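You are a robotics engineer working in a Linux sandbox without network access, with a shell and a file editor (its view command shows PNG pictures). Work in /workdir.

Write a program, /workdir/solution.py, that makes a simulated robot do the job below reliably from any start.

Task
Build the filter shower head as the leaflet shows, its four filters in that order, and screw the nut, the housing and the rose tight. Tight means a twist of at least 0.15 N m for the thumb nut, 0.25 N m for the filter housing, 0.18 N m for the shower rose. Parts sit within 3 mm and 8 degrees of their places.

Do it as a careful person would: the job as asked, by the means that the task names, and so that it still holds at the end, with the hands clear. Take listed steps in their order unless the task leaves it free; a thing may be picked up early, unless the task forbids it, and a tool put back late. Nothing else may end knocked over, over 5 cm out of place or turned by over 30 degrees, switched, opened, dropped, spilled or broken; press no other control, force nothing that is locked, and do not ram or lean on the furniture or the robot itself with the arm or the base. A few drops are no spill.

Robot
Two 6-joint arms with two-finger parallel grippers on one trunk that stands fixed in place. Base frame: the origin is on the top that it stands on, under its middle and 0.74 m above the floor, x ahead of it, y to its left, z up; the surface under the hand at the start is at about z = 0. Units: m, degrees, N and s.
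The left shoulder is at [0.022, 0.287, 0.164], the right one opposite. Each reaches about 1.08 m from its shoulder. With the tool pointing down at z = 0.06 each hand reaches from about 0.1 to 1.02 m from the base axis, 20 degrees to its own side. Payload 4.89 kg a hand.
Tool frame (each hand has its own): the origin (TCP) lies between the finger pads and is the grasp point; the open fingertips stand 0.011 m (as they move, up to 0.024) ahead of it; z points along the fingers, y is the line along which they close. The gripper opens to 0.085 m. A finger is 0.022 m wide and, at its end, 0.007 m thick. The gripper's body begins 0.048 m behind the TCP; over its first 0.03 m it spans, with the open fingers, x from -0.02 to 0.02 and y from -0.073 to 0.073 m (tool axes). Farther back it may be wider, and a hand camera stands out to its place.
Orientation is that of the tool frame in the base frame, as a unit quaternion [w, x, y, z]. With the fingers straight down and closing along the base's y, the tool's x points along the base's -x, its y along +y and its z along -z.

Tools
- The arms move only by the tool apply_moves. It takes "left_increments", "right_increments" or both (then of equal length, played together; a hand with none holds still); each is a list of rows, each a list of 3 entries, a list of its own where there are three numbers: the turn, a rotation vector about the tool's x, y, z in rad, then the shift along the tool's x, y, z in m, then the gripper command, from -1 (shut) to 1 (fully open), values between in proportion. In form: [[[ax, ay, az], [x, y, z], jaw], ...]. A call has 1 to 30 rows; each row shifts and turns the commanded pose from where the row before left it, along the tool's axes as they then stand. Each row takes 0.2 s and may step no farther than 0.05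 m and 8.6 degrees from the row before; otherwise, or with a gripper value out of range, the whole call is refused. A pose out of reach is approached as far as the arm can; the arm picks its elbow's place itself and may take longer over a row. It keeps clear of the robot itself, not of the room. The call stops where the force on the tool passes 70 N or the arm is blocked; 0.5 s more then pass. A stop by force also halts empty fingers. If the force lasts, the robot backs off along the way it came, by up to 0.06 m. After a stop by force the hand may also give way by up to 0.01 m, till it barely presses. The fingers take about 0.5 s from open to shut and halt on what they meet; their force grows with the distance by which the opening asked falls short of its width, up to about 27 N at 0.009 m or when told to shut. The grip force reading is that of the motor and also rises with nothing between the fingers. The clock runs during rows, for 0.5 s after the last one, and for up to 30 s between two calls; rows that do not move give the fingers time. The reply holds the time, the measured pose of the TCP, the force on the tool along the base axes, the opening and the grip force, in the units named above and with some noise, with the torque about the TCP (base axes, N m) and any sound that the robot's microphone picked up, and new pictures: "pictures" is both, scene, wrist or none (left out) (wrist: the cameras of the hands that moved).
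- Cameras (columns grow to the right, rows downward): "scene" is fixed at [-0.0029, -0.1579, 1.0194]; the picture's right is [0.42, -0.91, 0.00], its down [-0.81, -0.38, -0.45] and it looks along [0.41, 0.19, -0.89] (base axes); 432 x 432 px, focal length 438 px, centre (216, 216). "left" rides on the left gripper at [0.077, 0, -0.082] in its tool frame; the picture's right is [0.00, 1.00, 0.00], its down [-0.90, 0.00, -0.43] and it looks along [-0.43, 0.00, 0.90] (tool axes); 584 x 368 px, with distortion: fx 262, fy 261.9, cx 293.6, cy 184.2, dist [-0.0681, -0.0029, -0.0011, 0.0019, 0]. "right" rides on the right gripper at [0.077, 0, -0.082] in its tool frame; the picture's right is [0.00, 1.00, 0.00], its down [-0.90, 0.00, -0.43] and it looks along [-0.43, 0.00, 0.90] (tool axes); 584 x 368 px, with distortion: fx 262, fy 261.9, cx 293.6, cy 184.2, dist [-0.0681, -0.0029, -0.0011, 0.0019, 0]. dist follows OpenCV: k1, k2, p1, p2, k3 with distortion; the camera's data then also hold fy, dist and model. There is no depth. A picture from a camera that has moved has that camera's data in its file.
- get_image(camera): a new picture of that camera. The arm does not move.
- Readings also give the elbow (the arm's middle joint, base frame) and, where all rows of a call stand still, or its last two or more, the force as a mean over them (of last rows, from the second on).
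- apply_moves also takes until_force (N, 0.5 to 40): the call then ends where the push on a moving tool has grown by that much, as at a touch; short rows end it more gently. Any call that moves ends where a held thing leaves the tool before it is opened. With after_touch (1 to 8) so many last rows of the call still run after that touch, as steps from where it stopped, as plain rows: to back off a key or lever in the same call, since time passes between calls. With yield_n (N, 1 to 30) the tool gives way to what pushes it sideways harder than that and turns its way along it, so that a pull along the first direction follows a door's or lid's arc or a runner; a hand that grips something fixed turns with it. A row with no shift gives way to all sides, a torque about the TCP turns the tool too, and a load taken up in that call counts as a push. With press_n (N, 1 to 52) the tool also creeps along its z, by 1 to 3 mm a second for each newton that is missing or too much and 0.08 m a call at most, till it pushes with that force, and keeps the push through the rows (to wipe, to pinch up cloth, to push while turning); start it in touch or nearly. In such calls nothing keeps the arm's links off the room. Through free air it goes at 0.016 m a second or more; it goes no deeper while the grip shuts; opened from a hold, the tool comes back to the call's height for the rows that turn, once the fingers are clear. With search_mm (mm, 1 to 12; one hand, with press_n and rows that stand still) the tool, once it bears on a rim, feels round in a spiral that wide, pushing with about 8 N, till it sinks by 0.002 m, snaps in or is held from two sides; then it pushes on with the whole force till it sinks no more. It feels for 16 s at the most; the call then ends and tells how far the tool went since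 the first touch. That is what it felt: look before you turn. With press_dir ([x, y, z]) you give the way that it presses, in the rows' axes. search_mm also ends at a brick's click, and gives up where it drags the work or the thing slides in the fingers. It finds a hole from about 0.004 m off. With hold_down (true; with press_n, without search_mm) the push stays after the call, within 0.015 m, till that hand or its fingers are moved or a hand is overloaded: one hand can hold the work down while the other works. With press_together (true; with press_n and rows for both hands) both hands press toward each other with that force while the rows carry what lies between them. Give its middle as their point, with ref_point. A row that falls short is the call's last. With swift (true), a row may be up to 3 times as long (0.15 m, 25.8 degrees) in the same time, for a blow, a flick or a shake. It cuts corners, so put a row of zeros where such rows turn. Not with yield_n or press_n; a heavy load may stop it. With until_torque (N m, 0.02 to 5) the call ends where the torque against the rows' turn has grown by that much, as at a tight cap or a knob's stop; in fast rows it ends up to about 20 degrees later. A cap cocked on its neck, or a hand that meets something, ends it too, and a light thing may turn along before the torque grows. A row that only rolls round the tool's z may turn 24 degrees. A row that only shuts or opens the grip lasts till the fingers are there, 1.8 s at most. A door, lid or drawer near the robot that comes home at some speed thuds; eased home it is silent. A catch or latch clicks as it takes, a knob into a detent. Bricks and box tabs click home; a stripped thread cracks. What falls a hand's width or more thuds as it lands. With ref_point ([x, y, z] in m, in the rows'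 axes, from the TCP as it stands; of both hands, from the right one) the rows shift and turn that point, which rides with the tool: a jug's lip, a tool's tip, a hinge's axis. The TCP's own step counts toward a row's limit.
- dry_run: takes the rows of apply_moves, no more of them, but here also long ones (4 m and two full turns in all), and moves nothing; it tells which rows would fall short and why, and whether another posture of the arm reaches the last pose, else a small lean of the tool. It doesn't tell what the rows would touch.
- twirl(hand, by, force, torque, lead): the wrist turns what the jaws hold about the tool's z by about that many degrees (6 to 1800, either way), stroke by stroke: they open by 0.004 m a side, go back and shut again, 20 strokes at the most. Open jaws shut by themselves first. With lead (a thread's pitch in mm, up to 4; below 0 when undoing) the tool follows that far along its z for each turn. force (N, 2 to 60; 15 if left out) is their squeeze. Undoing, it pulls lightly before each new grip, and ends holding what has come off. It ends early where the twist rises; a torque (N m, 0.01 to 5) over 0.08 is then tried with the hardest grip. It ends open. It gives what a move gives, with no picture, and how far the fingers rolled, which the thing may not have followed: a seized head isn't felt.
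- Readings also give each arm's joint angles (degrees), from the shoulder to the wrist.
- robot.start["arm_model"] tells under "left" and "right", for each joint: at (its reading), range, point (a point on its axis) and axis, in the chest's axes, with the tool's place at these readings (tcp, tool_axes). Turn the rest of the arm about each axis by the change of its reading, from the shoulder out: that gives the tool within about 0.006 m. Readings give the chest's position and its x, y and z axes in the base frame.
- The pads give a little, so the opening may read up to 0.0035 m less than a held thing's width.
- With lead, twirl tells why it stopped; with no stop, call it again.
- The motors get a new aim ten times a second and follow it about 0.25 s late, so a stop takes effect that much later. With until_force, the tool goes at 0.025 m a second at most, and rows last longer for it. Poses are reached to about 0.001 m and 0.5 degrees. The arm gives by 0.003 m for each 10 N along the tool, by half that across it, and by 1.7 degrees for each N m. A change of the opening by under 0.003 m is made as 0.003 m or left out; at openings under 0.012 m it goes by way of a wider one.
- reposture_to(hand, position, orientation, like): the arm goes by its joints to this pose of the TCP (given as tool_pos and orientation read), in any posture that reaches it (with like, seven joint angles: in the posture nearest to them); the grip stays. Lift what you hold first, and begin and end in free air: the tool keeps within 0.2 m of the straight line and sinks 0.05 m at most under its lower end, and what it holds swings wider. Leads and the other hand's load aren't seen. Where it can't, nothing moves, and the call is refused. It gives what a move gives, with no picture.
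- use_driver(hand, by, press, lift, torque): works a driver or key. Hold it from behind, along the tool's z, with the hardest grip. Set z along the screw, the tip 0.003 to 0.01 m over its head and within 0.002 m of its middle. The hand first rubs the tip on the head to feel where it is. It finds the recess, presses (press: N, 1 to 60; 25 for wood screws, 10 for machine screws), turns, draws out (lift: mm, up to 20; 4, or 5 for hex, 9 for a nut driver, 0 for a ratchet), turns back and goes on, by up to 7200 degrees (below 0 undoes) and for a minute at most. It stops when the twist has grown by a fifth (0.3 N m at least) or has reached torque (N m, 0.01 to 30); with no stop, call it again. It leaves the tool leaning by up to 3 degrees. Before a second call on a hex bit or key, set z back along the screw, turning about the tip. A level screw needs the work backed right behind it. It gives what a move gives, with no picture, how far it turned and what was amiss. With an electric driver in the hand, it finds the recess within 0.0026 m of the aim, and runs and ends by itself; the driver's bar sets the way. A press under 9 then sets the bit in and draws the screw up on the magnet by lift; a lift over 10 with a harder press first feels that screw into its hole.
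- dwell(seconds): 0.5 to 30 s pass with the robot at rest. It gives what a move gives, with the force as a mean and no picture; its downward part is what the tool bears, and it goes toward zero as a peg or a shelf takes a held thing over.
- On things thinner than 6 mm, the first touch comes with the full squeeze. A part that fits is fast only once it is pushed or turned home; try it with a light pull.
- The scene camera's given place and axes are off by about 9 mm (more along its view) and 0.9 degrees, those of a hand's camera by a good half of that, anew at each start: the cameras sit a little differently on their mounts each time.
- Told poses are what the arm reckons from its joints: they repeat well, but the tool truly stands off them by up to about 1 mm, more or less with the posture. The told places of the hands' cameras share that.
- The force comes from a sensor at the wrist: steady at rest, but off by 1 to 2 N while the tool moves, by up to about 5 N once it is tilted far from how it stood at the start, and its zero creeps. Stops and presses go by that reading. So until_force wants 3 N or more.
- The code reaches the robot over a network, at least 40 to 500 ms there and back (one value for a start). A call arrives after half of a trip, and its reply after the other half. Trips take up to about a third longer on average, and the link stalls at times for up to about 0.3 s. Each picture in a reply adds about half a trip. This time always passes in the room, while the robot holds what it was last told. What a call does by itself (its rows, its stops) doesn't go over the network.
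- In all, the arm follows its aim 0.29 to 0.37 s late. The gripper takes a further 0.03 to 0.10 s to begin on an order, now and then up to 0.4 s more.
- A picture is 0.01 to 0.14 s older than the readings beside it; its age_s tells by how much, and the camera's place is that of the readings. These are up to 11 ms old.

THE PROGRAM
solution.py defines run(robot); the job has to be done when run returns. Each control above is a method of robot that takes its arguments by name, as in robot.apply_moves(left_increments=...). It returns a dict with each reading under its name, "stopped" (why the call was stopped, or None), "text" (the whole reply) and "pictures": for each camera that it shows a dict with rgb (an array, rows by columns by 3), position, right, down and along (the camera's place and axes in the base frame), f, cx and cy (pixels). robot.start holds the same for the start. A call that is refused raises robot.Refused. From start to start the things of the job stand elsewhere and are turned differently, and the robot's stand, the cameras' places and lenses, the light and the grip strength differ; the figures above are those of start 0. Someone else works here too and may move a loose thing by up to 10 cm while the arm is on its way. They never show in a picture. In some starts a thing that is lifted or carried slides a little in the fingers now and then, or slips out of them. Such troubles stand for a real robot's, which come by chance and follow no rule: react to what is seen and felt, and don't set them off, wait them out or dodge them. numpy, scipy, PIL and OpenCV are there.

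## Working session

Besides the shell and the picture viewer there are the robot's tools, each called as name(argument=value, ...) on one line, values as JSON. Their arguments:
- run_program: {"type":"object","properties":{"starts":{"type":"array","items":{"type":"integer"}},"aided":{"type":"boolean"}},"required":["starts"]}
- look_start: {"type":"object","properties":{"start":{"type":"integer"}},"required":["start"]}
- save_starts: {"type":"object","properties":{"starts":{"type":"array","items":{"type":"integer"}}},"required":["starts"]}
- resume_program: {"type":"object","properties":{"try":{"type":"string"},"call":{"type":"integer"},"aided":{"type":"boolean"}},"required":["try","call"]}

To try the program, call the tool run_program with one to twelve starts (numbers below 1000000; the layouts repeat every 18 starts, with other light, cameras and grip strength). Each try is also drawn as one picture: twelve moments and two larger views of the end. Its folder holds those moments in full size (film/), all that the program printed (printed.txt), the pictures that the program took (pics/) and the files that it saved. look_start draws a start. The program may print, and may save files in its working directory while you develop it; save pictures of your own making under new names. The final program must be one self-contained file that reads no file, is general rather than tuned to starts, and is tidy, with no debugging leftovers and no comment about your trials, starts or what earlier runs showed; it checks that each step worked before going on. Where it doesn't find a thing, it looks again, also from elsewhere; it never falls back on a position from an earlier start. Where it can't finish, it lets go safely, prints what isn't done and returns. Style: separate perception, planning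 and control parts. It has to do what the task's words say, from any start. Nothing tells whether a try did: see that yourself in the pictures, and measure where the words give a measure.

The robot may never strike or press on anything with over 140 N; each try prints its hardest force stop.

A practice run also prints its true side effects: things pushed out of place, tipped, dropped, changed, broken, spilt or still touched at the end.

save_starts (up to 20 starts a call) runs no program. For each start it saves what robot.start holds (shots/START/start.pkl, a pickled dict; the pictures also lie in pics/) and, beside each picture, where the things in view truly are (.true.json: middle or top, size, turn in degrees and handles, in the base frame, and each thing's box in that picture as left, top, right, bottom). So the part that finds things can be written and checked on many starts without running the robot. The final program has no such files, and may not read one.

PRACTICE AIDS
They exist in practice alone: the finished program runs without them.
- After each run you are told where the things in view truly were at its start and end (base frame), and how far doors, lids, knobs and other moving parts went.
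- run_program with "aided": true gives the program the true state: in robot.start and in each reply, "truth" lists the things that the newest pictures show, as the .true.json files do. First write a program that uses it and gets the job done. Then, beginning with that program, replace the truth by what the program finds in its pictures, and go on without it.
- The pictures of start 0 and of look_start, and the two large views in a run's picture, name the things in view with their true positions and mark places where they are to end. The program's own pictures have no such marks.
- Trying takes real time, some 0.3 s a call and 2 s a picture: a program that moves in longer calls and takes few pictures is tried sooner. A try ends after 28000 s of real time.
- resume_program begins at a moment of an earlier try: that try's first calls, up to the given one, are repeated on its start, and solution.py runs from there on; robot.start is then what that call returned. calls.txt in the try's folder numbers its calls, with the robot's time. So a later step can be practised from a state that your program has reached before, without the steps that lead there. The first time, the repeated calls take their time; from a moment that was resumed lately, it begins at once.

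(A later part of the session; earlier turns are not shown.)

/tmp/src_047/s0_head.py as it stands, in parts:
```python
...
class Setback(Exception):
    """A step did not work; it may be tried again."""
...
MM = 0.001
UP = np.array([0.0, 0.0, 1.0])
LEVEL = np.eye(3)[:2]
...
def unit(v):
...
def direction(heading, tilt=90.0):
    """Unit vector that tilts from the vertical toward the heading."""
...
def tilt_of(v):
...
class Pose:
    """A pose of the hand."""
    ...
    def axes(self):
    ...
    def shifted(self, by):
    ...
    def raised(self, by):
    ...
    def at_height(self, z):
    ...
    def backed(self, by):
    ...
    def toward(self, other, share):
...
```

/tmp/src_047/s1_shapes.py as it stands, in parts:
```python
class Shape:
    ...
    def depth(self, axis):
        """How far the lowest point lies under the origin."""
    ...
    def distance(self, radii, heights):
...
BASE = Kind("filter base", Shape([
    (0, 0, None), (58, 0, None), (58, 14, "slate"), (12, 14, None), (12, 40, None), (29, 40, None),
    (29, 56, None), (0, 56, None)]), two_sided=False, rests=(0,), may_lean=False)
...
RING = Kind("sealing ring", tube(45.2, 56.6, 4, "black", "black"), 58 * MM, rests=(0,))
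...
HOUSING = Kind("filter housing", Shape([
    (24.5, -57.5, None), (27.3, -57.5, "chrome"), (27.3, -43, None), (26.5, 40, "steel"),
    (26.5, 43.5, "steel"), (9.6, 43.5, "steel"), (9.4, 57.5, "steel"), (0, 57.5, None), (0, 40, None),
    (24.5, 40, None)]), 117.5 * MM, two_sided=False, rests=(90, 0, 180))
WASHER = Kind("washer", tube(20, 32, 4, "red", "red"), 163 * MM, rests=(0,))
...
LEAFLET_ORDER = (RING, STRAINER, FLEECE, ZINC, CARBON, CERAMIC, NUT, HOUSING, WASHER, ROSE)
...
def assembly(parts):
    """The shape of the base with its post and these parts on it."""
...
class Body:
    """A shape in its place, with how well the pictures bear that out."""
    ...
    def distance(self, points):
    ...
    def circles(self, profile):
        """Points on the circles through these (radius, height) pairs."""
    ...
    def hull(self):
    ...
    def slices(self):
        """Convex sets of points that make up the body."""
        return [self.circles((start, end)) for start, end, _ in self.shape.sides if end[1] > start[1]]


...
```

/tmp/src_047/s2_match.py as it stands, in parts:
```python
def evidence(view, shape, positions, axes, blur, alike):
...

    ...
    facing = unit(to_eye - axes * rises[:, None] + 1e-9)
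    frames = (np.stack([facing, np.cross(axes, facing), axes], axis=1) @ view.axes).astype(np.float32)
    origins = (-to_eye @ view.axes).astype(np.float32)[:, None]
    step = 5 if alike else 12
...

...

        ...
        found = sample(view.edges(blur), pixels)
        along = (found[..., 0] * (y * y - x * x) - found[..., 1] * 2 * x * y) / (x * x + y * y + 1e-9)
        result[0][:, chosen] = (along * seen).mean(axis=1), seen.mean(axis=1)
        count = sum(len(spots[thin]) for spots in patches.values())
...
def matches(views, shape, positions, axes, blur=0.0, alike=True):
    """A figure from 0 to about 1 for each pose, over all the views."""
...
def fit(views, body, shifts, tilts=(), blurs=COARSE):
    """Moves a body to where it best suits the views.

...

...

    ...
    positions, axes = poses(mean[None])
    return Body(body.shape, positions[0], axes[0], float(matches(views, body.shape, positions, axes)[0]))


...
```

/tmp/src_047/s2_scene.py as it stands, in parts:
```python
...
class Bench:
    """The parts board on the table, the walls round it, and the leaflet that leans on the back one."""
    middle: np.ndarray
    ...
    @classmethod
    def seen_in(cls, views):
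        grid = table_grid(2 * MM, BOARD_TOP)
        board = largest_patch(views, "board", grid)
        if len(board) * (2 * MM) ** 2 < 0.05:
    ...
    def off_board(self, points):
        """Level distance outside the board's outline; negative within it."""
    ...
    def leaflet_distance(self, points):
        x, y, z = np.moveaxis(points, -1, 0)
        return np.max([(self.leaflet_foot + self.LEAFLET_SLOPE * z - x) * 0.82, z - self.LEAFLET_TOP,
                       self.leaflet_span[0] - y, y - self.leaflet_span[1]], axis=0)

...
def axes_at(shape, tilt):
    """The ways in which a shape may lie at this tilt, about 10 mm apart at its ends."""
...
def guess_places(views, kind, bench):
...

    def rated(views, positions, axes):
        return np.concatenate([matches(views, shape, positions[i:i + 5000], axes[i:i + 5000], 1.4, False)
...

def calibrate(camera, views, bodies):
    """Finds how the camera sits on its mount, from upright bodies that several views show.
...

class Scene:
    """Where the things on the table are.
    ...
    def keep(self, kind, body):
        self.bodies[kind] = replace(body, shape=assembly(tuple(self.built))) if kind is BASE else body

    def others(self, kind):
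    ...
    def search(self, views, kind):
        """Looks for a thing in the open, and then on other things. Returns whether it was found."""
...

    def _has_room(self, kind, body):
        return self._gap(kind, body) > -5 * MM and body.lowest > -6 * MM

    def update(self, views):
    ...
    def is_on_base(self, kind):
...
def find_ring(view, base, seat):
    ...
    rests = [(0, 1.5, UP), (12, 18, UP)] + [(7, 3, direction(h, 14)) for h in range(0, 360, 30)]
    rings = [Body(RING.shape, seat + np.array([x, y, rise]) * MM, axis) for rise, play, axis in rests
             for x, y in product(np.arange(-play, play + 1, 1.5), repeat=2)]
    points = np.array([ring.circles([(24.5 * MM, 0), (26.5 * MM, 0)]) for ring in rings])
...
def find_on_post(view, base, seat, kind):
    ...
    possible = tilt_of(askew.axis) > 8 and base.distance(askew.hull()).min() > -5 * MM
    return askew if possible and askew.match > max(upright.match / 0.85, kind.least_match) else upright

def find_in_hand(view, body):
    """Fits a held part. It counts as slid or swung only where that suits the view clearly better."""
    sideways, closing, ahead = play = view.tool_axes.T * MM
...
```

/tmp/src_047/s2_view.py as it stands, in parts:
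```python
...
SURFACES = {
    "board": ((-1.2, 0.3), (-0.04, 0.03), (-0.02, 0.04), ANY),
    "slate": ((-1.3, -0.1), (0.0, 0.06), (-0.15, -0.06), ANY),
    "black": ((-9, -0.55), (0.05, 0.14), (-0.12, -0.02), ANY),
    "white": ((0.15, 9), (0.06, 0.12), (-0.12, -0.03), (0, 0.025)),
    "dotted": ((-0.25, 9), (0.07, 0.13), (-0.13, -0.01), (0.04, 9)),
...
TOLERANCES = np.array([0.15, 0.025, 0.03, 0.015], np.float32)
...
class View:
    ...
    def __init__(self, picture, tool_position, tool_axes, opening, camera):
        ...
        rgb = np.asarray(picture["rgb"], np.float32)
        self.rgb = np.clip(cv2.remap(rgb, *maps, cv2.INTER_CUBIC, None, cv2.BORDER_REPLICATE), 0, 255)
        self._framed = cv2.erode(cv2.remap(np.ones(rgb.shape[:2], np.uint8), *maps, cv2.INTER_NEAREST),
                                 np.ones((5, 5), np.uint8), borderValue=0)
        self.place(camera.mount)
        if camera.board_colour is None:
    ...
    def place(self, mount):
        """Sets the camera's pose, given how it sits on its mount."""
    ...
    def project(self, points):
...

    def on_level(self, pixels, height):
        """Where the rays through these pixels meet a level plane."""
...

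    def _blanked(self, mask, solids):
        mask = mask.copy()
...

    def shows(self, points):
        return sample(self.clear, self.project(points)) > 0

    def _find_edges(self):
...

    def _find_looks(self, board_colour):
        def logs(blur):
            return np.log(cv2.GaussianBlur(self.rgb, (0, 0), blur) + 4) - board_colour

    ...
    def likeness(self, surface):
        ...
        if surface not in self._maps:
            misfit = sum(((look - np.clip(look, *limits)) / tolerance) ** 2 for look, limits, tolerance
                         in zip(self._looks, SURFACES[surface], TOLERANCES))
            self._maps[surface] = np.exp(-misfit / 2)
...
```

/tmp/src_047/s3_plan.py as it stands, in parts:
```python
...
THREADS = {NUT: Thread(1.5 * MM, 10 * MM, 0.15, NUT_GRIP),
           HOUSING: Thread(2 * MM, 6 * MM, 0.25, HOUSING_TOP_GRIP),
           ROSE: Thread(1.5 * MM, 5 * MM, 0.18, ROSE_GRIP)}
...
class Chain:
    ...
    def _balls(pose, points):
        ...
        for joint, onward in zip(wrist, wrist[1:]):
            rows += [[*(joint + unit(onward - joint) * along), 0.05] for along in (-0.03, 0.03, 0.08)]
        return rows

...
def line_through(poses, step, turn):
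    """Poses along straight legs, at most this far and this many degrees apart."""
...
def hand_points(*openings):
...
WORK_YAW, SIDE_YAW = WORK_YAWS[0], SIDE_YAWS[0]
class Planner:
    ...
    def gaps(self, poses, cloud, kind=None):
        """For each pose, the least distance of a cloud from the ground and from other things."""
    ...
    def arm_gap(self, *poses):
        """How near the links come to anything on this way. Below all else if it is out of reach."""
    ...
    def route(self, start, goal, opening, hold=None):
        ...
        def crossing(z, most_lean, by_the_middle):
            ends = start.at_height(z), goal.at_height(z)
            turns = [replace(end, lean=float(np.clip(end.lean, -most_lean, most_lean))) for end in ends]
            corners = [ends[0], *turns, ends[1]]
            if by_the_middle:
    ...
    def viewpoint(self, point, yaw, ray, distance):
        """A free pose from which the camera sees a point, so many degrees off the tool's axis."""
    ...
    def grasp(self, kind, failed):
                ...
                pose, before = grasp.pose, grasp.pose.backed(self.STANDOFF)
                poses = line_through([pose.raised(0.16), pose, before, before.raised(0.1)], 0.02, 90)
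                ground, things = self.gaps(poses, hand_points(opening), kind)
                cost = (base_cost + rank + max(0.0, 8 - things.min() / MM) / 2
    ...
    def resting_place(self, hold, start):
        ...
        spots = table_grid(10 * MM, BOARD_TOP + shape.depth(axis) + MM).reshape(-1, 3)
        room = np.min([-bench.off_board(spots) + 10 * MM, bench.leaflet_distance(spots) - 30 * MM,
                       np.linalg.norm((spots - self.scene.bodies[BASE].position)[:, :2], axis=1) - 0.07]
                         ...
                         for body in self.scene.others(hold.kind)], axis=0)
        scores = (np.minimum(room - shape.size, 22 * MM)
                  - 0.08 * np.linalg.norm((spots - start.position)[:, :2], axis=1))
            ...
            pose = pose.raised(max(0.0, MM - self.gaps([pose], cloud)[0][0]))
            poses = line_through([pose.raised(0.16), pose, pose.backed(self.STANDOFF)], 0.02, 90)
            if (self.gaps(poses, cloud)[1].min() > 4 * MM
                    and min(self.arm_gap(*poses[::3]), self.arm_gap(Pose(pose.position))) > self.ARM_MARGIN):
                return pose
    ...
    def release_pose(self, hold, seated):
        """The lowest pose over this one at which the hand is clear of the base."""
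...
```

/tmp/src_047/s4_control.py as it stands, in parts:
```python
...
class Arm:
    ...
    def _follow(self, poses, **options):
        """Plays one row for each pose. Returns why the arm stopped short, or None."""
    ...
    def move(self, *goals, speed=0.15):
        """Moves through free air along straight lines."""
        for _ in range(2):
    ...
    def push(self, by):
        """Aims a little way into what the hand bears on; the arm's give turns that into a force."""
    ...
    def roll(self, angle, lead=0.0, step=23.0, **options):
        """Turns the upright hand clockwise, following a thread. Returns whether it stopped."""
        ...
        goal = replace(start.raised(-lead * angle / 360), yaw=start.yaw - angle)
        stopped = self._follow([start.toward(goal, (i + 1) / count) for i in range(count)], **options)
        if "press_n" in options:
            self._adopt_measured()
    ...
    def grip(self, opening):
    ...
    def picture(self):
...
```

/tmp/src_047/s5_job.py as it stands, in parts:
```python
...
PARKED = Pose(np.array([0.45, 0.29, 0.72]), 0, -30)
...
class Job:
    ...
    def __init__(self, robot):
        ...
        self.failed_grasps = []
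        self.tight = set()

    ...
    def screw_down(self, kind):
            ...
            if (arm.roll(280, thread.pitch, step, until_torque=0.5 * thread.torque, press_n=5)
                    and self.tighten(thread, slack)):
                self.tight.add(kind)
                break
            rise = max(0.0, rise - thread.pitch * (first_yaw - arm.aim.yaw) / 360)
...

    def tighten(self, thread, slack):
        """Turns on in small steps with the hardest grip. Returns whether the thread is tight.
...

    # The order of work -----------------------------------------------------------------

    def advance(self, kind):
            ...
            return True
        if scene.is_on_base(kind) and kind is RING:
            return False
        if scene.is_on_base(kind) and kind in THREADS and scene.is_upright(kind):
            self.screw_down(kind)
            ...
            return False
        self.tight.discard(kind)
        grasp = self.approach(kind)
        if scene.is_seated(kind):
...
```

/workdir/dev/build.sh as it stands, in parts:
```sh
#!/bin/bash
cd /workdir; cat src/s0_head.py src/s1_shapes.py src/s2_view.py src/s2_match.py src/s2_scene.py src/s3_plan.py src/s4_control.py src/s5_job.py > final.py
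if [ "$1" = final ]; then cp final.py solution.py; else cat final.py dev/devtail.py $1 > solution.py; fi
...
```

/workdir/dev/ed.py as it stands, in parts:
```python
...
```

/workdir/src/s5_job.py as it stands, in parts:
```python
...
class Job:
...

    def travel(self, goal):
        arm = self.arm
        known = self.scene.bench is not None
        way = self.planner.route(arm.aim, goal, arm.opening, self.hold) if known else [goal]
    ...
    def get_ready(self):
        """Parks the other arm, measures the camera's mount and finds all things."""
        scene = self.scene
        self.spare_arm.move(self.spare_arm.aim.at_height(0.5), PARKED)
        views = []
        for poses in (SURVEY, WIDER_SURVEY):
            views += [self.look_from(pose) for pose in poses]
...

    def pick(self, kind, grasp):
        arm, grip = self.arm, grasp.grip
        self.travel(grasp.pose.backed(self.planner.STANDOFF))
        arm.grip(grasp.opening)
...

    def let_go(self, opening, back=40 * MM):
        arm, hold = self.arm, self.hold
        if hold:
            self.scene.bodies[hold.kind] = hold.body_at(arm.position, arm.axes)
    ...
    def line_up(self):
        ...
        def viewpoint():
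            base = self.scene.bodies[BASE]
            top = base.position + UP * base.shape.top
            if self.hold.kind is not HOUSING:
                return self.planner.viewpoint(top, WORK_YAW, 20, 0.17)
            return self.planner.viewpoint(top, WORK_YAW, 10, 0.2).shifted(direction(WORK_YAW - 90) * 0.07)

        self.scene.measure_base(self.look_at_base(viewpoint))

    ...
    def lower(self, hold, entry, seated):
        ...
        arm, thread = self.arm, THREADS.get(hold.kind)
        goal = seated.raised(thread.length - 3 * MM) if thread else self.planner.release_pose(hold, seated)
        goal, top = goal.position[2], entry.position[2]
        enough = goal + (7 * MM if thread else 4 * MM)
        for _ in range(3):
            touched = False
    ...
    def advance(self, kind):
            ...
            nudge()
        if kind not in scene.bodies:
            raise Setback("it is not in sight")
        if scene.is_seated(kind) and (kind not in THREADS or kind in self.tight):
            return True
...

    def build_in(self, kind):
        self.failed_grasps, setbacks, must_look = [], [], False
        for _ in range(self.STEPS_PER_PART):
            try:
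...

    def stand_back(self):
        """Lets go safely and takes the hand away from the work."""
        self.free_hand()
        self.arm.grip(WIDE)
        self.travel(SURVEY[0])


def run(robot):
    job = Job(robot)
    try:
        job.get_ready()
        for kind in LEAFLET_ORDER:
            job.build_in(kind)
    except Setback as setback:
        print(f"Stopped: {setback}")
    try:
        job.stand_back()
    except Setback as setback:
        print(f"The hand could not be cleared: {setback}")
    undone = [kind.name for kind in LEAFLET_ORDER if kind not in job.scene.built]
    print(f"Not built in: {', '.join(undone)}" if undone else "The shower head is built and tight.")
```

```bash
cd /workdir && cat > /tmp/e.py <<'EOF'
exec(open('/workdir/dev/ed.py').read())
# ---- shapes
sub('s1_shapes.py','''    (26.5, 43.5, "steel"), (9.6, 43.5, "steel"), (9.4, 57.5, "steel"), (0, 57.5, None), (0, 40, None),
    (24.5, 40, None)]), 117.5 * MM, two_sided=False, rests=(90, 0, 180))''','''    (26.5, 43.5, "steel"), (9.6, 43.5, "steel"), (9.4, 57.5, "steel"), (0, 57.5, None),
    (0, 40, None), (24.5, 40, None)]), 117.5 * MM, two_sided=False, rests=(90, 0, 180))''')
sub('s1_shapes.py','''        return [self.circles((start, end)) for start, end, _ in self.shape.sides if end[1] > start[1]]''',
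'''        return [self.circles((low, high)) for low, high, _ in self.shape.sides if high[1] > low[1]]''')
# ---- view
between('s2_view.py','''        self.rgb = np.clip(cv2.remap''','''        self.place(camera.mount)''','''        straight = cv2.remap(rgb, *maps, cv2.INTER_CUBIC, None, cv2.BORDER_REPLICATE)
        frame = cv2.remap(np.ones(rgb.shape[:2], np.uint8), *maps, cv2.INTER_NEAREST)
        self.rgb = np.clip(straight, 0, 255)
        self._framed = cv2.erode(frame, np.ones((5, 5), np.uint8), borderValue=0)
''')
between('s2_view.py','''    def on_level(''','''    def _blanked(''','')
sub('s2_view.py','''            misfit = sum(((look - np.clip(look, *limits)) / tolerance) ** 2 for look, limits, tolerance
                         in zip(self._looks, SURFACES[surface], TOLERANCES))''','''            misfit = sum(((look - np.clip(look, *limits)) / tolerance) ** 2 for look, limits,
                         tolerance in zip(self._looks, SURFACES[surface], TOLERANCES))''')
sub('s2_view.py','''    def _find_looks(self, board_colour):
''','''    def _find_looks(self, board_colour):
        """Lightness, redness, blueness and speckle at each pixel."""
''')
sub('s2_view.py','''    def shows(self, points):
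''','''    def shows(self, points):
        """Which of the points fall on a clear part of the picture."""
''')
# ---- match
sub('s2_match.py','''    frames = (np.stack([facing, np.cross(axes, facing), axes], axis=1) @ view.axes).astype(np.float32)
''','''    frames = np.stack([facing, np.cross(axes, facing), axes], axis=1)
    frames = (frames @ view.axes).astype(np.float32)
''')
sub('s2_match.py','''        along = (found[..., 0] * (y * y - x * x) - found[..., 1] * 2 * x * y) / (x * x + y * y + 1e-9)
''','''        along = found[..., 0] * (y * y - x * x) - found[..., 1] * 2 * x * y
        along /= x * x + y * y + 1e-9
''')
sub('s2_match.py','''    return Body(body.shape, positions[0], axes[0], float(matches(views, body.shape, positions, axes)[0]))''',
'''    match = matches(views, body.shape, positions, axes)[0]
    return Body(body.shape, positions[0], axes[0], float(match))''')
# ---- scene
sub('s2_scene.py','''"""The parts board on the table, the walls round it, and the leaflet that leans on the back one."""''',
'''"""The parts board on the table, the walls round it, and the leaflet leaning at the back."""''')
sub('s2_scene.py','''    def seen_in(cls, views):
''','''    def seen_in(cls, views):
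        """The bench as the views show it, or None. What they leave in doubt counts as blocked."""
''')
sub('s2_scene.py','''        return np.max([(self.leaflet_foot + self.LEAFLET_SLOPE * z - x) * 0.82, z - self.LEAFLET_TOP,
                       self.leaflet_span[0] - y, y - self.leaflet_span[1]], axis=0)''','''        before = (self.leaflet_foot + self.LEAFLET_SLOPE * z - x) / np.hypot(1, self.LEAFLET_SLOPE)
        right, left = self.leaflet_span
        return np.max([before, z - self.LEAFLET_TOP, right - y, y - left], axis=0)''')
between('s2_scene.py','''    def rated(views, positions, axes):''','''def calibrate(''','''    def best_first(views, poses):
        scores = [matches(views, shape, *np.hsplit(poses[i:i + 5000], 2), 1.4, alike=False)
                  for i in range(0, len(poses), 5000)]
        return poses[np.argsort(-np.concatenate([[], *scores]))]

    def differ(a, b):
        cosine = abs(a.axis @ b.axis) if kind.two_sided else a.axis @ b.axis
        return np.linalg.norm(a.position - b.position) > 0.5 * shape.size or cosine < 0.7

    for tilt in kind.rests + ((30, 60) if kind.may_lean and kind is not HOUSING else ()):
        ways, shortlist, chosen = axes_at(shape, tilt), [], []
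        for view, seeds in zip(views, feet):
            positions = (seeds + UP * shape.depth(ways)[:, None, None]).reshape(-1, 3)
            poses = np.c_[positions, np.repeat(ways, len(seeds), axis=0)]
            shortlist.append(best_first([view], poses)[:200])
        for pose in best_first(views, np.concatenate(shortlist)):
            guess = Body(shape, pose[:3], pose[3:])
            if all(differ(guess, other) for other in chosen):
                chosen.append(guess)
            if len(chosen) == (4 if tilt in kind.rests else 2):
                break
        yield chosen


''')
between('s2_scene.py','''def calibrate(''','''class Scene:''','''def sight_marks(views, bodies, reach):
    """Where the views show points on the axes of upright bodies: view, body, height and pixel."""
    sightings = []
    for view, (index, body) in product(views, enumerate(bodies)):
        if view.shows(body.hull()).mean() > 0.95:
            tall = body.shape is assembly(())
            seen = fit([view], body, LEVEL * reach, LEVEL * reach * 6 if tall else ())
            heights = [body.shape.top, 20 * MM] if tall else [body.shape.top]
            sightings += [(view, index, height, view.project(seen.position + seen.axis * height))
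                          for height in heights if seen.match > 0.3]
    return sightings


def calibrate(camera, views, bodies):
    """Finds how the camera sits on its mount, from upright bodies that several views show.

    Returns whether the views then agree with each other.
    """
    def places(values):
        return np.array([body.position for body in bodies]) + values[6:].reshape(-1, 2) @ LEVEL

    def misses(values, sightings):
        for view in views:
            view.place(values[:6])
        marks = places(values)
        return np.concatenate([view.project(marks[index] + UP * height) - pixel
                               for view, index, height, pixel in sightings] + [values * 20])

    mount = camera.mount
    for reach in (6 * MM, 2 * MM, 1 * MM):
        sightings = sight_marks(views, bodies, reach)
        if len(sightings) < 12:
            return False
        values = least_squares(misses, np.r_[mount, np.zeros(2 * len(bodies))], args=(sightings,),
                               loss="cauchy", f_scale=reach / MM * 0.4, x_scale=MM).x
        mount, agreed = values[:6], np.median(np.abs(misses(values, sightings))) < 0.5
        bodies = [replace(body, position=place) for body, place in zip(bodies, places(values))]
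    if agreed:
        camera.mount = mount
    return agreed


''')
sub('s2_scene.py','''        self.bodies[kind] = replace(body, shape=assembly(tuple(self.built))) if kind is BASE else body
''','''        shape = assembly(tuple(self.built)) if kind is BASE else kind.shape
        self.bodies[kind] = replace(body, shape=shape)
''')
sub('s2_scene.py','''    rings = [Body(RING.shape, seat + np.array([x, y, rise]) * MM, axis) for rise, play, axis in rests
             for x, y in product''','''    rings = [Body(RING.shape, seat + np.array([x, y, rise]) * MM, axis)
             for rise, play, axis in rests for x, y in product''')
sub('s2_scene.py','''    return askew if possible and askew.match > max(upright.match / 0.85, kind.least_match) else upright''',
'''    better = askew.match > max(upright.match / 0.85, kind.least_match)
    return askew if possible and better else upright''')
sub('s2_scene.py','''"""Fits a held part. It counts as slid or swung only where that suits the view clearly better."""''',
'''"""Fits a held part. It counts as slid or swung only where that suits clearly better."""''')
sub('s2_scene.py','''    def _has_room(self, kind, body):
''','''    def _has_room(self, kind, body):
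        """Whether a body could be there, without reaching into other things or the table."""
''')
# ---- plan
sub('s3_plan.py','''            rows += [[*(joint + unit(onward - joint) * along), 0.05] for along in (-0.03, 0.03, 0.08)]
''','''            way = unit(onward - joint)
            rows += [[*(joint + way * along), 0.05] for along in (-0.03, 0.03, 0.08)]
''')
sub('s3_plan.py','''            turns = [replace(end, lean=float(np.clip(end.lean, -most_lean, most_lean))) for end in ends]
''','''            turns = [replace(end, lean=min(max(end.lean, -most_lean), most_lean)) for end in ends]
''')
sub('s3_plan.py','''                poses = line_through([pose.raised(0.16), pose, before, before.raised(0.1)], 0.02, 90)
                ground, things = self.gaps(poses, hand_points(opening), kind)''','''                way = line_through([pose.raised(0.16), pose, before, before.raised(0.1)], 0.02, 90)
                ground, things = self.gaps(way, hand_points(opening), kind)''')
between('s3_plan.py','''        room = np.min([-bench.off_board''','''        scores = (np.minimum(room''','''        from_base = np.linalg.norm((spots - self.scene.bodies[BASE].position)[:, :2], axis=1)
        room = np.min([10 * MM - bench.off_board(spots), bench.leaflet_distance(spots) - 30 * MM,
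                       from_base - 70 * MM] + [body.distance(spots * [1, 1, 0] + UP * 20 * MM)
                                               for body in self.scene.others(hold.kind)], axis=0)
''')
sub('s3_plan.py','''            poses = line_through([pose.raised(0.16), pose, pose.backed(self.STANDOFF)], 0.02, 90)
            if (self.gaps(poses, cloud)[1].min() > 4 * MM
                    and min(self.arm_gap(*poses[::3]), self.arm_gap(Pose(pose.position))) > self.ARM_MARGIN):''',
'''            way = line_through([pose.raised(0.16), pose, pose.backed(self.STANDOFF)], 0.02, 90)
            if (self.gaps(way, cloud)[1].min() > 4 * MM
                    and self.arm_gap(*way[::3]) > self.ARM_MARGIN
                    and self.arm_gap(Pose(pose.position)) > self.ARM_MARGIN):''')
# ---- control
sub('s4_control.py','''        stopped = self._follow([start.toward(goal, (i + 1) / count) for i in range(count)], **options)
''','''        poses = [start.toward(goal, (i + 1) / count) for i in range(count)]
        stopped = self._follow(poses, **options)
''')
sub('s4_control.py','''        """Moves through free air along straight lines."""''','''        """Moves through free air along straight lines. Backs off from what it meets."""''')
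# ---- job
sub('s5_job.py','''            base = self.scene.bodies[BASE]
            top = base.position + UP * base.shape.top
            if self.hold.kind is not HOUSING:
                return self.planner.viewpoint(top, WORK_YAW, 20, 0.17)
            return self.planner.viewpoint(top, WORK_YAW, 10, 0.2).shifted(direction(WORK_YAW - 90) * 0.07)
''','''            base = self.scene.bodies[BASE]
            top = base.position + UP * base.shape.top
            if self.hold.kind is not HOUSING:
                return self.planner.viewpoint(top, WORK_YAW, 20, 0.17)
            aside = direction(WORK_YAW - 90) * 70 * MM
            return self.planner.viewpoint(top, WORK_YAW, 10, 0.2).shifted(aside)
''')
sub('s5_job.py','''        goal = seated.raised(thread.length - 3 * MM) if thread else self.planner.release_pose(hold, seated)
        goal, top = goal.position[2], entry.position[2]
        enough = goal + (7 * MM if thread else 4 * MM)
''','''        top = entry.position[2]
        if thread:
            goal = seated.position[2] + thread.length - 3 * MM
            enough = goal + 7 * MM
        else:
            goal = self.planner.release_pose(hold, seated).position[2]
            enough = goal + 4 * MM
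''')
sub('s5_job.py','''        if kind not in scene.bodies:
            raise Setback("it is not in sight")
''','''        if kind not in scene.bodies:
            raise Setback("it is not in sight")
''')
sub('s5_job.py','''        scene = self.scene
        nudge = {RING''','''        scene = self.scene
        if BASE not in scene.bodies:
            raise Setback("the base is not in sight")
        nudge = {RING''')
sub('s5_job.py','''    def build_in(self, kind):
''','''    def build_in(self, kind):
        """Works on a part until it is seen in its seat. After a setback it looks round anew."""
''')
sub('s5_job.py','''    def pick(self, kind, grasp):
''','''    def pick(self, kind, grasp):
        """Takes a part, lifts it a little and checks that it came along."""
''')
sub('s5_job.py','''    def let_go(self, opening, back=40 * MM):
''','''    def let_go(self, opening, back=40 * MM):
        """Opens the fingers and draws them back."""
''')
sub('s5_job.py','''    def travel(self, goal):
''','''    def travel(self, goal):
        """Takes the hand to a pose by a free way, slowly where it holds a part only lightly."""
''')
between('s5_job.py','''    def stand_back(self):''',None,'''    def stand_back(self):
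        """Lets go safely and takes the hand away from the work."""
        self.free_hand()
        self.arm.grip(WIDE)
        self.travel(SURVEY[0])


def insist(step, tries=3):
    """Repeats a step that meets with setbacks, a few times at most."""
    for _ in range(tries - 1):
        try:
            return step()
        except Setback as setback:
            print(f"Trying again: {setback}")
    return step()


def run(robot):
    job = Job(robot)
    try:
        insist(job.get_ready)
        for kind in LEAFLET_ORDER:
            job.build_in(kind)
    except Exception as trouble:
        print(f"Stopped: {trouble}")
    try:
        insist(job.stand_back)
    except Setback as setback:
        print(f"The hand could not be cleared: {setback}")
    undone = [kind.name for kind in LEAFLET_ORDER if kind not in job.scene.built]
    print(f"Not built in: {', '.join(undone)}" if undone else "The shower head is built and tight.")
''')
sub('s5_job.py','''        """Parks the other arm, measures the camera's mount and finds all things."""
        scene = self.scene
        self.spare_arm.move(self.spare_arm.aim.at_height(0.5), PARKED)
        views = []
''','''        """Parks the other arm, measures the camera's mount and finds all things."""
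        scene, views, spare = self.scene, [], self.spare_arm
        spare.move(spare.aim.at_height(max(spare.aim.position[2], 0.5)), PARKED)
''')
EOF
python3 /tmp/e.py; dev/build.sh; awk 'length>100{print FILENAME":"FNR": "$0}' src/*.py; sed -n '/def get_ready/,/def survey/p' src/s5_job.py; cat dev/t33.py
```

```text
src/s2_scene.py:350:              for rise, play, axis in rests for x, y in product(np.arange(-play, play + 1, 1.5), repeat=2)]
    def get_ready(self):
        """Parks the other arm, measures the camera's mount and finds all things."""
        scene, views, spare = self.scene, [], self.spare_arm
        spare.move(spare.aim.at_height(max(spare.aim.position[2], 0.5)), PARKED)
        for poses in (SURVEY, WIDER_SURVEY):
            views += [self.look_from(pose) for pose in poses]
            scene.bench = Bench.seen_in(views)
            nearest = next((view for view in views[1:] + views[:1]
                            if scene.bench and scene.search([view], BASE)), None)
            if nearest:
                break
        else:
            raise Setback("the filter base was not found")
        for kind in scene.SEARCH_ORDER[1:8]:
            scene.search([nearest], kind)
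        marks = [body for body in scene.bodies.values() if tilt_of(body.axis) < 0.1]
        middle = scene.bodies[BASE].position
        turns = [Pose(middle + UP * 0.205, yaw, lean) for yaw, lean in CALIBRATION_TURNS]
        if not calibrate(scene.camera, views + [self.look_from(pose) for pose in turns], marks):
            raise Setback("the camera's views do not agree")
        scene.bodies.clear()
        scene.update(views)

    def survey(self, kind):
# survey robustness over all logged starts
exec(open('/workdir/dev/pv.py').read())
import os
from multiprocessing import Pool
def one(r):
    L=load(r); sc=Scene(); cam=sc.camera; mkview(L[0],cam); cam.mount=L[-1]['mount']
    V=[mkview(L[i],cam) for i in range(3)]; T={}
    for e in L[:10]: T.update(e['truth'])
    cands={}
    cr=sc.credit
    def credit(k,b):
        c=cr(k,b)
        if sc._has_room(k,b): cands.setdefault(k,[]).append((c,b))
        return c
    sc.credit=credit; t0=time.time(); sc.update(V); out=[]
    for k in LEAFLET_ORDER+(BASE,):
        if k.name not in T: continue
        c=np.array(T[k.name]['centre']); b=sc.bodies.get(k)
        if not b: out.append('%s MISSING'%k.name); continue
        err=flat_distance(b.position,c)*1000
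        false=max([(x,tuple(np.round(bb.position*1000)),round(tilt_of(bb.axis))) for x,bb in cands[k] if flat_distance(bb.position,c)>0.03]+[(0,)])
        if err>4 or false[0]>0.7*cr(k,b): out.append('%s err%.0f c%.2f false%s'%(k.name,err,cr(k,b),(round(false[0],2),)+false[1:]))
    return '%s %.0fs %s'%(r,time.time()-t0,' | '.join(out))
rs=[r for r in sorted(os.listdir('/workdir/runs')) if r[:3] in sys.argv[1:] and os.path.exists('/workdir/runs/%s/log.pkl'%r)]
with Pool(2) as p:
    for l in p.imap(one,rs): print(l.replace('np.float64',''),flush=True)
```

```bash
cd /workdir && cat > /tmp/e.py <<'EOF'
exec(open('/workdir/dev/ed.py').read())
sub('s2_scene.py','''             for rise, play, axis in rests for x, y in product''','''             for rise, play, axis in rests
             for x, y in product''')
EOF
python3 /tmp/e.py; dev/build.sh; cat > dev/t44.py <<'EOF'
# calibration replay: compare with the logged mount
exec(open('/workdir/dev/pv.py').read())
import os
from multiprocessing import Pool
def one(r):
    L=load(r); sc=Scene(); V=[mkview(L[i],sc.camera) for i in range(10)]; sc.bench=Bench.seen_in(V[:3])
    sc.search([V[1]],BASE)
    for k in sc.SEARCH_ORDER[1:8]: sc.search([V[1]],k)
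    marks=[b for b in sc.bodies.values() if tilt_of(b.axis)<0.1]
    ok=calibrate(sc.camera,V,marks)
    return '%s %s marks %d diff %s'%(r,ok,len(marks),(sc.camera.mount-L[-1]['mount'])*1000)
rs=[r for r in sorted(os.listdir('/workdir/runs')) if r[:3] in sys.argv[1:] and os.path.exists('/workdir/runs/%s/log.pkl'%r)]
with Pool(2) as p:
    for l in p.imap(one,rs): print(l,flush=True)
EOF
export OMP_NUM_THREADS=1 OPENBLAS_NUM_THREADS=1; python3 dev/t44.py 047; python3 dev/t33.py 044 045 047
```

```text
047_start332 True marks 7 diff [0. 0. 0. 0. 0. 0.]
047_start333 True marks 7 diff [0. 0. 0. 0. 0. 0.]
047_start334 True marks 8 diff [0. 0. 0. 0. 0. 0.]
047_start335 True marks 7 diff [0. 0. 0. 0. 0. 0.]
047_start337 True marks 7 diff [0. 0. 0. 0. 0. 0.]
047_start339 True marks 8 diff [0. 0. 0. 0. 0. 0.]
047_start340 True marks 8 diff [0. 0. 0. 0. 0. 0.]
047_start341 True marks 7 diff [0. 0. 0. 0. 0. 0.]
044_start306 13s 
044_start309 33s filter housing err2 c0.34 false(0.24, ((493.0), (-235.0), (39.0)), 90)
044_start318 12s 
044_start320 12s 
044_start321 14s 
044_start322 16s 
045_start325 14s 
045_start326 22s filter housing err2 c0.27 false(0.2, ((629.0), (-245.0), (61.0)), 8)
045_start328 15s 
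045_start329 14s 
045_start330 14s 
045_start331 16s 
045_start336 27s 
045_start338 19s 
047_start332 16s 
047_start333 15s 
047_start334 14s 
047_start335 14s 
047_start337 17s 
047_start339 14s 
047_start340 13s 
047_start341 25s 
```

```bash
cd /workdir && cat > /tmp/e.py <<'EOF'
exec(open('/workdir/dev/ed.py').read())
between('s5_job.py','''    def tighten(self, thread, slack):''','''    # The order of work''','''    def tighten(self, kind, slack):
        """Turns on in small steps with the hardest grip. Returns whether the thread is tight.

        The hand bears down so that the base stays put. The sensor wavers, so the twist has to
        pass the mark well, and more than once unless it does so by far.
        """
        arm, thread, twists = self.arm, THREADS[kind], [0.0, 0.0]

        def passes(by_far, well):
            return twists[0] > thread.torque + by_far or twists[1] > thread.torque + well

        arm.grip(0.0)
        arm.push(-UP * 3 * MM)
        while arm.joints[-1] < 168 and len(twists) < 20 and not passes(0.22, 0.13):
            arm.roll(2.5, thread.pitch)
            twists = sorted([*twists, arm.moment[2] - slack], reverse=True)
            if len(twists) > 8 and twists[1] < thread.torque / 2:
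                break
        if passes(0.22, 0.06):
            self.tight[kind] = twists[0]
        return kind in self.tight

''')
sub('s5_job.py','''                    and self.tighten(thread, slack)):
                self.tight.add(kind)
                break''','''                    and self.tighten(kind, slack)):
                break''')
sub('s5_job.py','''        self.tight = set()''','''        self.tight = {}''')
sub('s5_job.py','''        self.tight.discard(kind)
        grasp =''','''        grasp =''')
sub('s5_job.py','''        if scene.is_on_base(kind) and kind is RING:
            return False
''','''        self.tight.pop(kind, None)
        if scene.is_on_base(kind) and kind is RING:
            return False
''')
sub('s5_job.py','''    undone = [kind.name''','''    for kind, twist in job.tight.items():
        print(f"The {kind.name} was tightened to {twist:.2f} N m.")
    undone = [kind.name''')
sub('s5_job.py','''"The shower head is built and tight.")''','''"The shower head is built.")''')
EOF
python3 /tmp/e.py; dev/build.sh; sed -n '/def screw_down/,$p' src/s5_job.py
```

```text
    def screw_down(self, kind):
        """Screws a part down stroke by stroke, until it takes the torque."""
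        arm, thread = self.arm, THREADS[kind]
        grip, seat = thread.grip, self.scene.seat_of(kind)
        rise = float(np.clip(self.scene.bodies[kind].position[2] - seat[2], 0, thread.length))
        seated = Pose(seat + UP * (grip.height - grip.depths[1] + fingertip(grip.width)))
        arm.grip(grip.approaches[0])
        self.travel(seated.raised(rise + 40 * MM))
        first_yaw = arm.aim.yaw + arm.joints[-1] + 160
        if arm.feel(-UP * 40 * MM, 4, 3 * MM):
            arm.move(arm.aim.raised(40 * MM))
            raise Setback("something is in the fingers' way")
        for _ in range(int(thread.length / thread.pitch * 360 / 280) + 4):
            arm.roll(arm.aim.yaw - first_yaw)
            arm.settle(replace(seated.raised(rise), yaw=first_yaw), 0.5 * MM)
            slack = arm.twist()
            self.close_on(grip)
            step = 12 if rise > 1.5 * thread.pitch else 4
            if (arm.roll(280, thread.pitch, step, until_torque=0.5 * thread.torque, press_n=5)
                    and self.tighten(kind, slack)):
                break
            rise = max(0.0, rise - thread.pitch * (first_yaw - arm.aim.yaw) / 360)
            arm.grip(grip.width + 9 * MM)
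        self.let_go(grip.width + 12 * MM)

    def tighten(self, kind, slack):
        """Turns on in small steps with the hardest grip. Returns whether the thread is tight.

        The hand bears down so that the base stays put. The sensor wavers, so the twist has to
        pass the mark well, and more than once unless it does so by far.
        """
        arm, thread, twists = self.arm, THREADS[kind], [0.0, 0.0]

        def passes(by_far, well):
            return twists[0] > thread.torque + by_far or twists[1] > thread.torque + well

        arm.grip(0.0)
        arm.push(-UP * 3 * MM)
        while arm.joints[-1] < 168 and len(twists) < 20 and not passes(0.22, 0.13):
            arm.roll(2.5, thread.pitch)
            twists = sorted([*twists, arm.moment[2] - slack], reverse=True)
            if len(twists) > 8 and twists[1] < thread.torque / 2:
                break
        if passes(0.22, 0.06):
            self.tight[kind] = twists[0]
        return kind in self.tight

    # The order of work -----------------------------------------------------------------

    def advance(self, kind):
        """Takes the next step with a part. Returns whether the part is built in."""
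        scene = self.scene
        if BASE not in scene.bodies:
            raise Setback("the base is not in sight")
        nudge = {RING: self.centre_ring, WASHER: self.press_washer}.get(kind)
        if nudge and scene.is_on_base(kind) and not scene.is_seated(kind):
            nudge()
        if kind not in scene.bodies:
            raise Setback("it is not in sight")
        if scene.is_seated(kind) and (kind not in THREADS or kind in self.tight):
            return True
        self.tight.pop(kind, None)
        if scene.is_on_base(kind) and kind is RING:
            return False
        if scene.is_on_base(kind) and kind in THREADS and scene.is_upright(kind):
            self.screw_down(kind)
            self.inspect(kind)
            return False
        grasp = self.approach(kind)
        if scene.is_seated(kind):
            return False
        self.pick(kind, grasp)
        if self.hold.fit_to_put_on and self.put_on():
            self.inspect(kind)
        else:
            self.put_down()
        return False

    def free_hand(self):
        """Puts down what the hand still holds."""
        try:
            if self.hold:
                self.put_down()
        except Dropped:
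            self.hold = None

    def build_in(self, kind):
        """Works on a part until it is seen in its seat. After a setback it looks round anew."""
        self.failed_grasps, setbacks, must_look = [], [], False
        for _ in range(self.STEPS_PER_PART):
            try:
                if must_look:
                    self.free_hand()
                    self.survey(kind)
                    must_look = False
                if self.advance(kind):
                    self.scene.add_to_base(kind)
                    return
            except Setback as setback:
                print(f"{kind.name}: {setback}")
                setbacks.append(setback)
                must_look = True
                if isinstance(setback, Dropped):
                    self.hold = None
                if sum(isinstance(past, Lost) for past in setbacks) > 2:
                    break
        raise Setback(f"the {kind.name} could not be built in")

    def stand_back(self):
        """Lets go safely and takes the hand away from the work."""
        self.free_hand()
        self.arm.grip(WIDE)
        self.travel(SURVEY[0])


def insist(step, tries=3):
    """Repeats a step that meets with setbacks, a few times at most."""
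    for _ in range(tries - 1):
        try:
            return step()
        except Setback as setback:
            print(f"Trying again: {setback}")
    return step()


def run(robot):
    job = Job(robot)
    try:
        insist(job.get_ready)
        for kind in LEAFLET_ORDER:
            job.build_in(kind)
    except Exception as trouble:
        print(f"Stopped: {trouble}")
    try:
        insist(job.stand_back)
    except Setback as setback:
        print(f"The hand could not be cleared: {setback}")
    for kind, twist in job.tight.items():
        print(f"The {kind.name} was tightened to {twist:.2f} N m.")
    undone = [kind.name for kind in LEAFLET_ORDER if kind not in job.scene.built]
    print(f"Not built in: {', '.join(undone)}" if undone else "The shower head is built.")
```

```bash
cd /workdir && dev/build.sh final && wc -l solution.py && awk 'length>100' solution.py | wc -l && grep -n -i -E "open\(|pickle|truth|trial|start [0-9]|debug|TODO|\.json" solution.py; python3 -m py_compile solution.py && echo ok; ls runs | tail -12
```

```text
1932 solution.py
0
ok
045_start331
045_start336
045_start338
046_start331
047_start332
047_start333
047_start334
047_start335
047_start337
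047_start339
047_start340
047_start341
```

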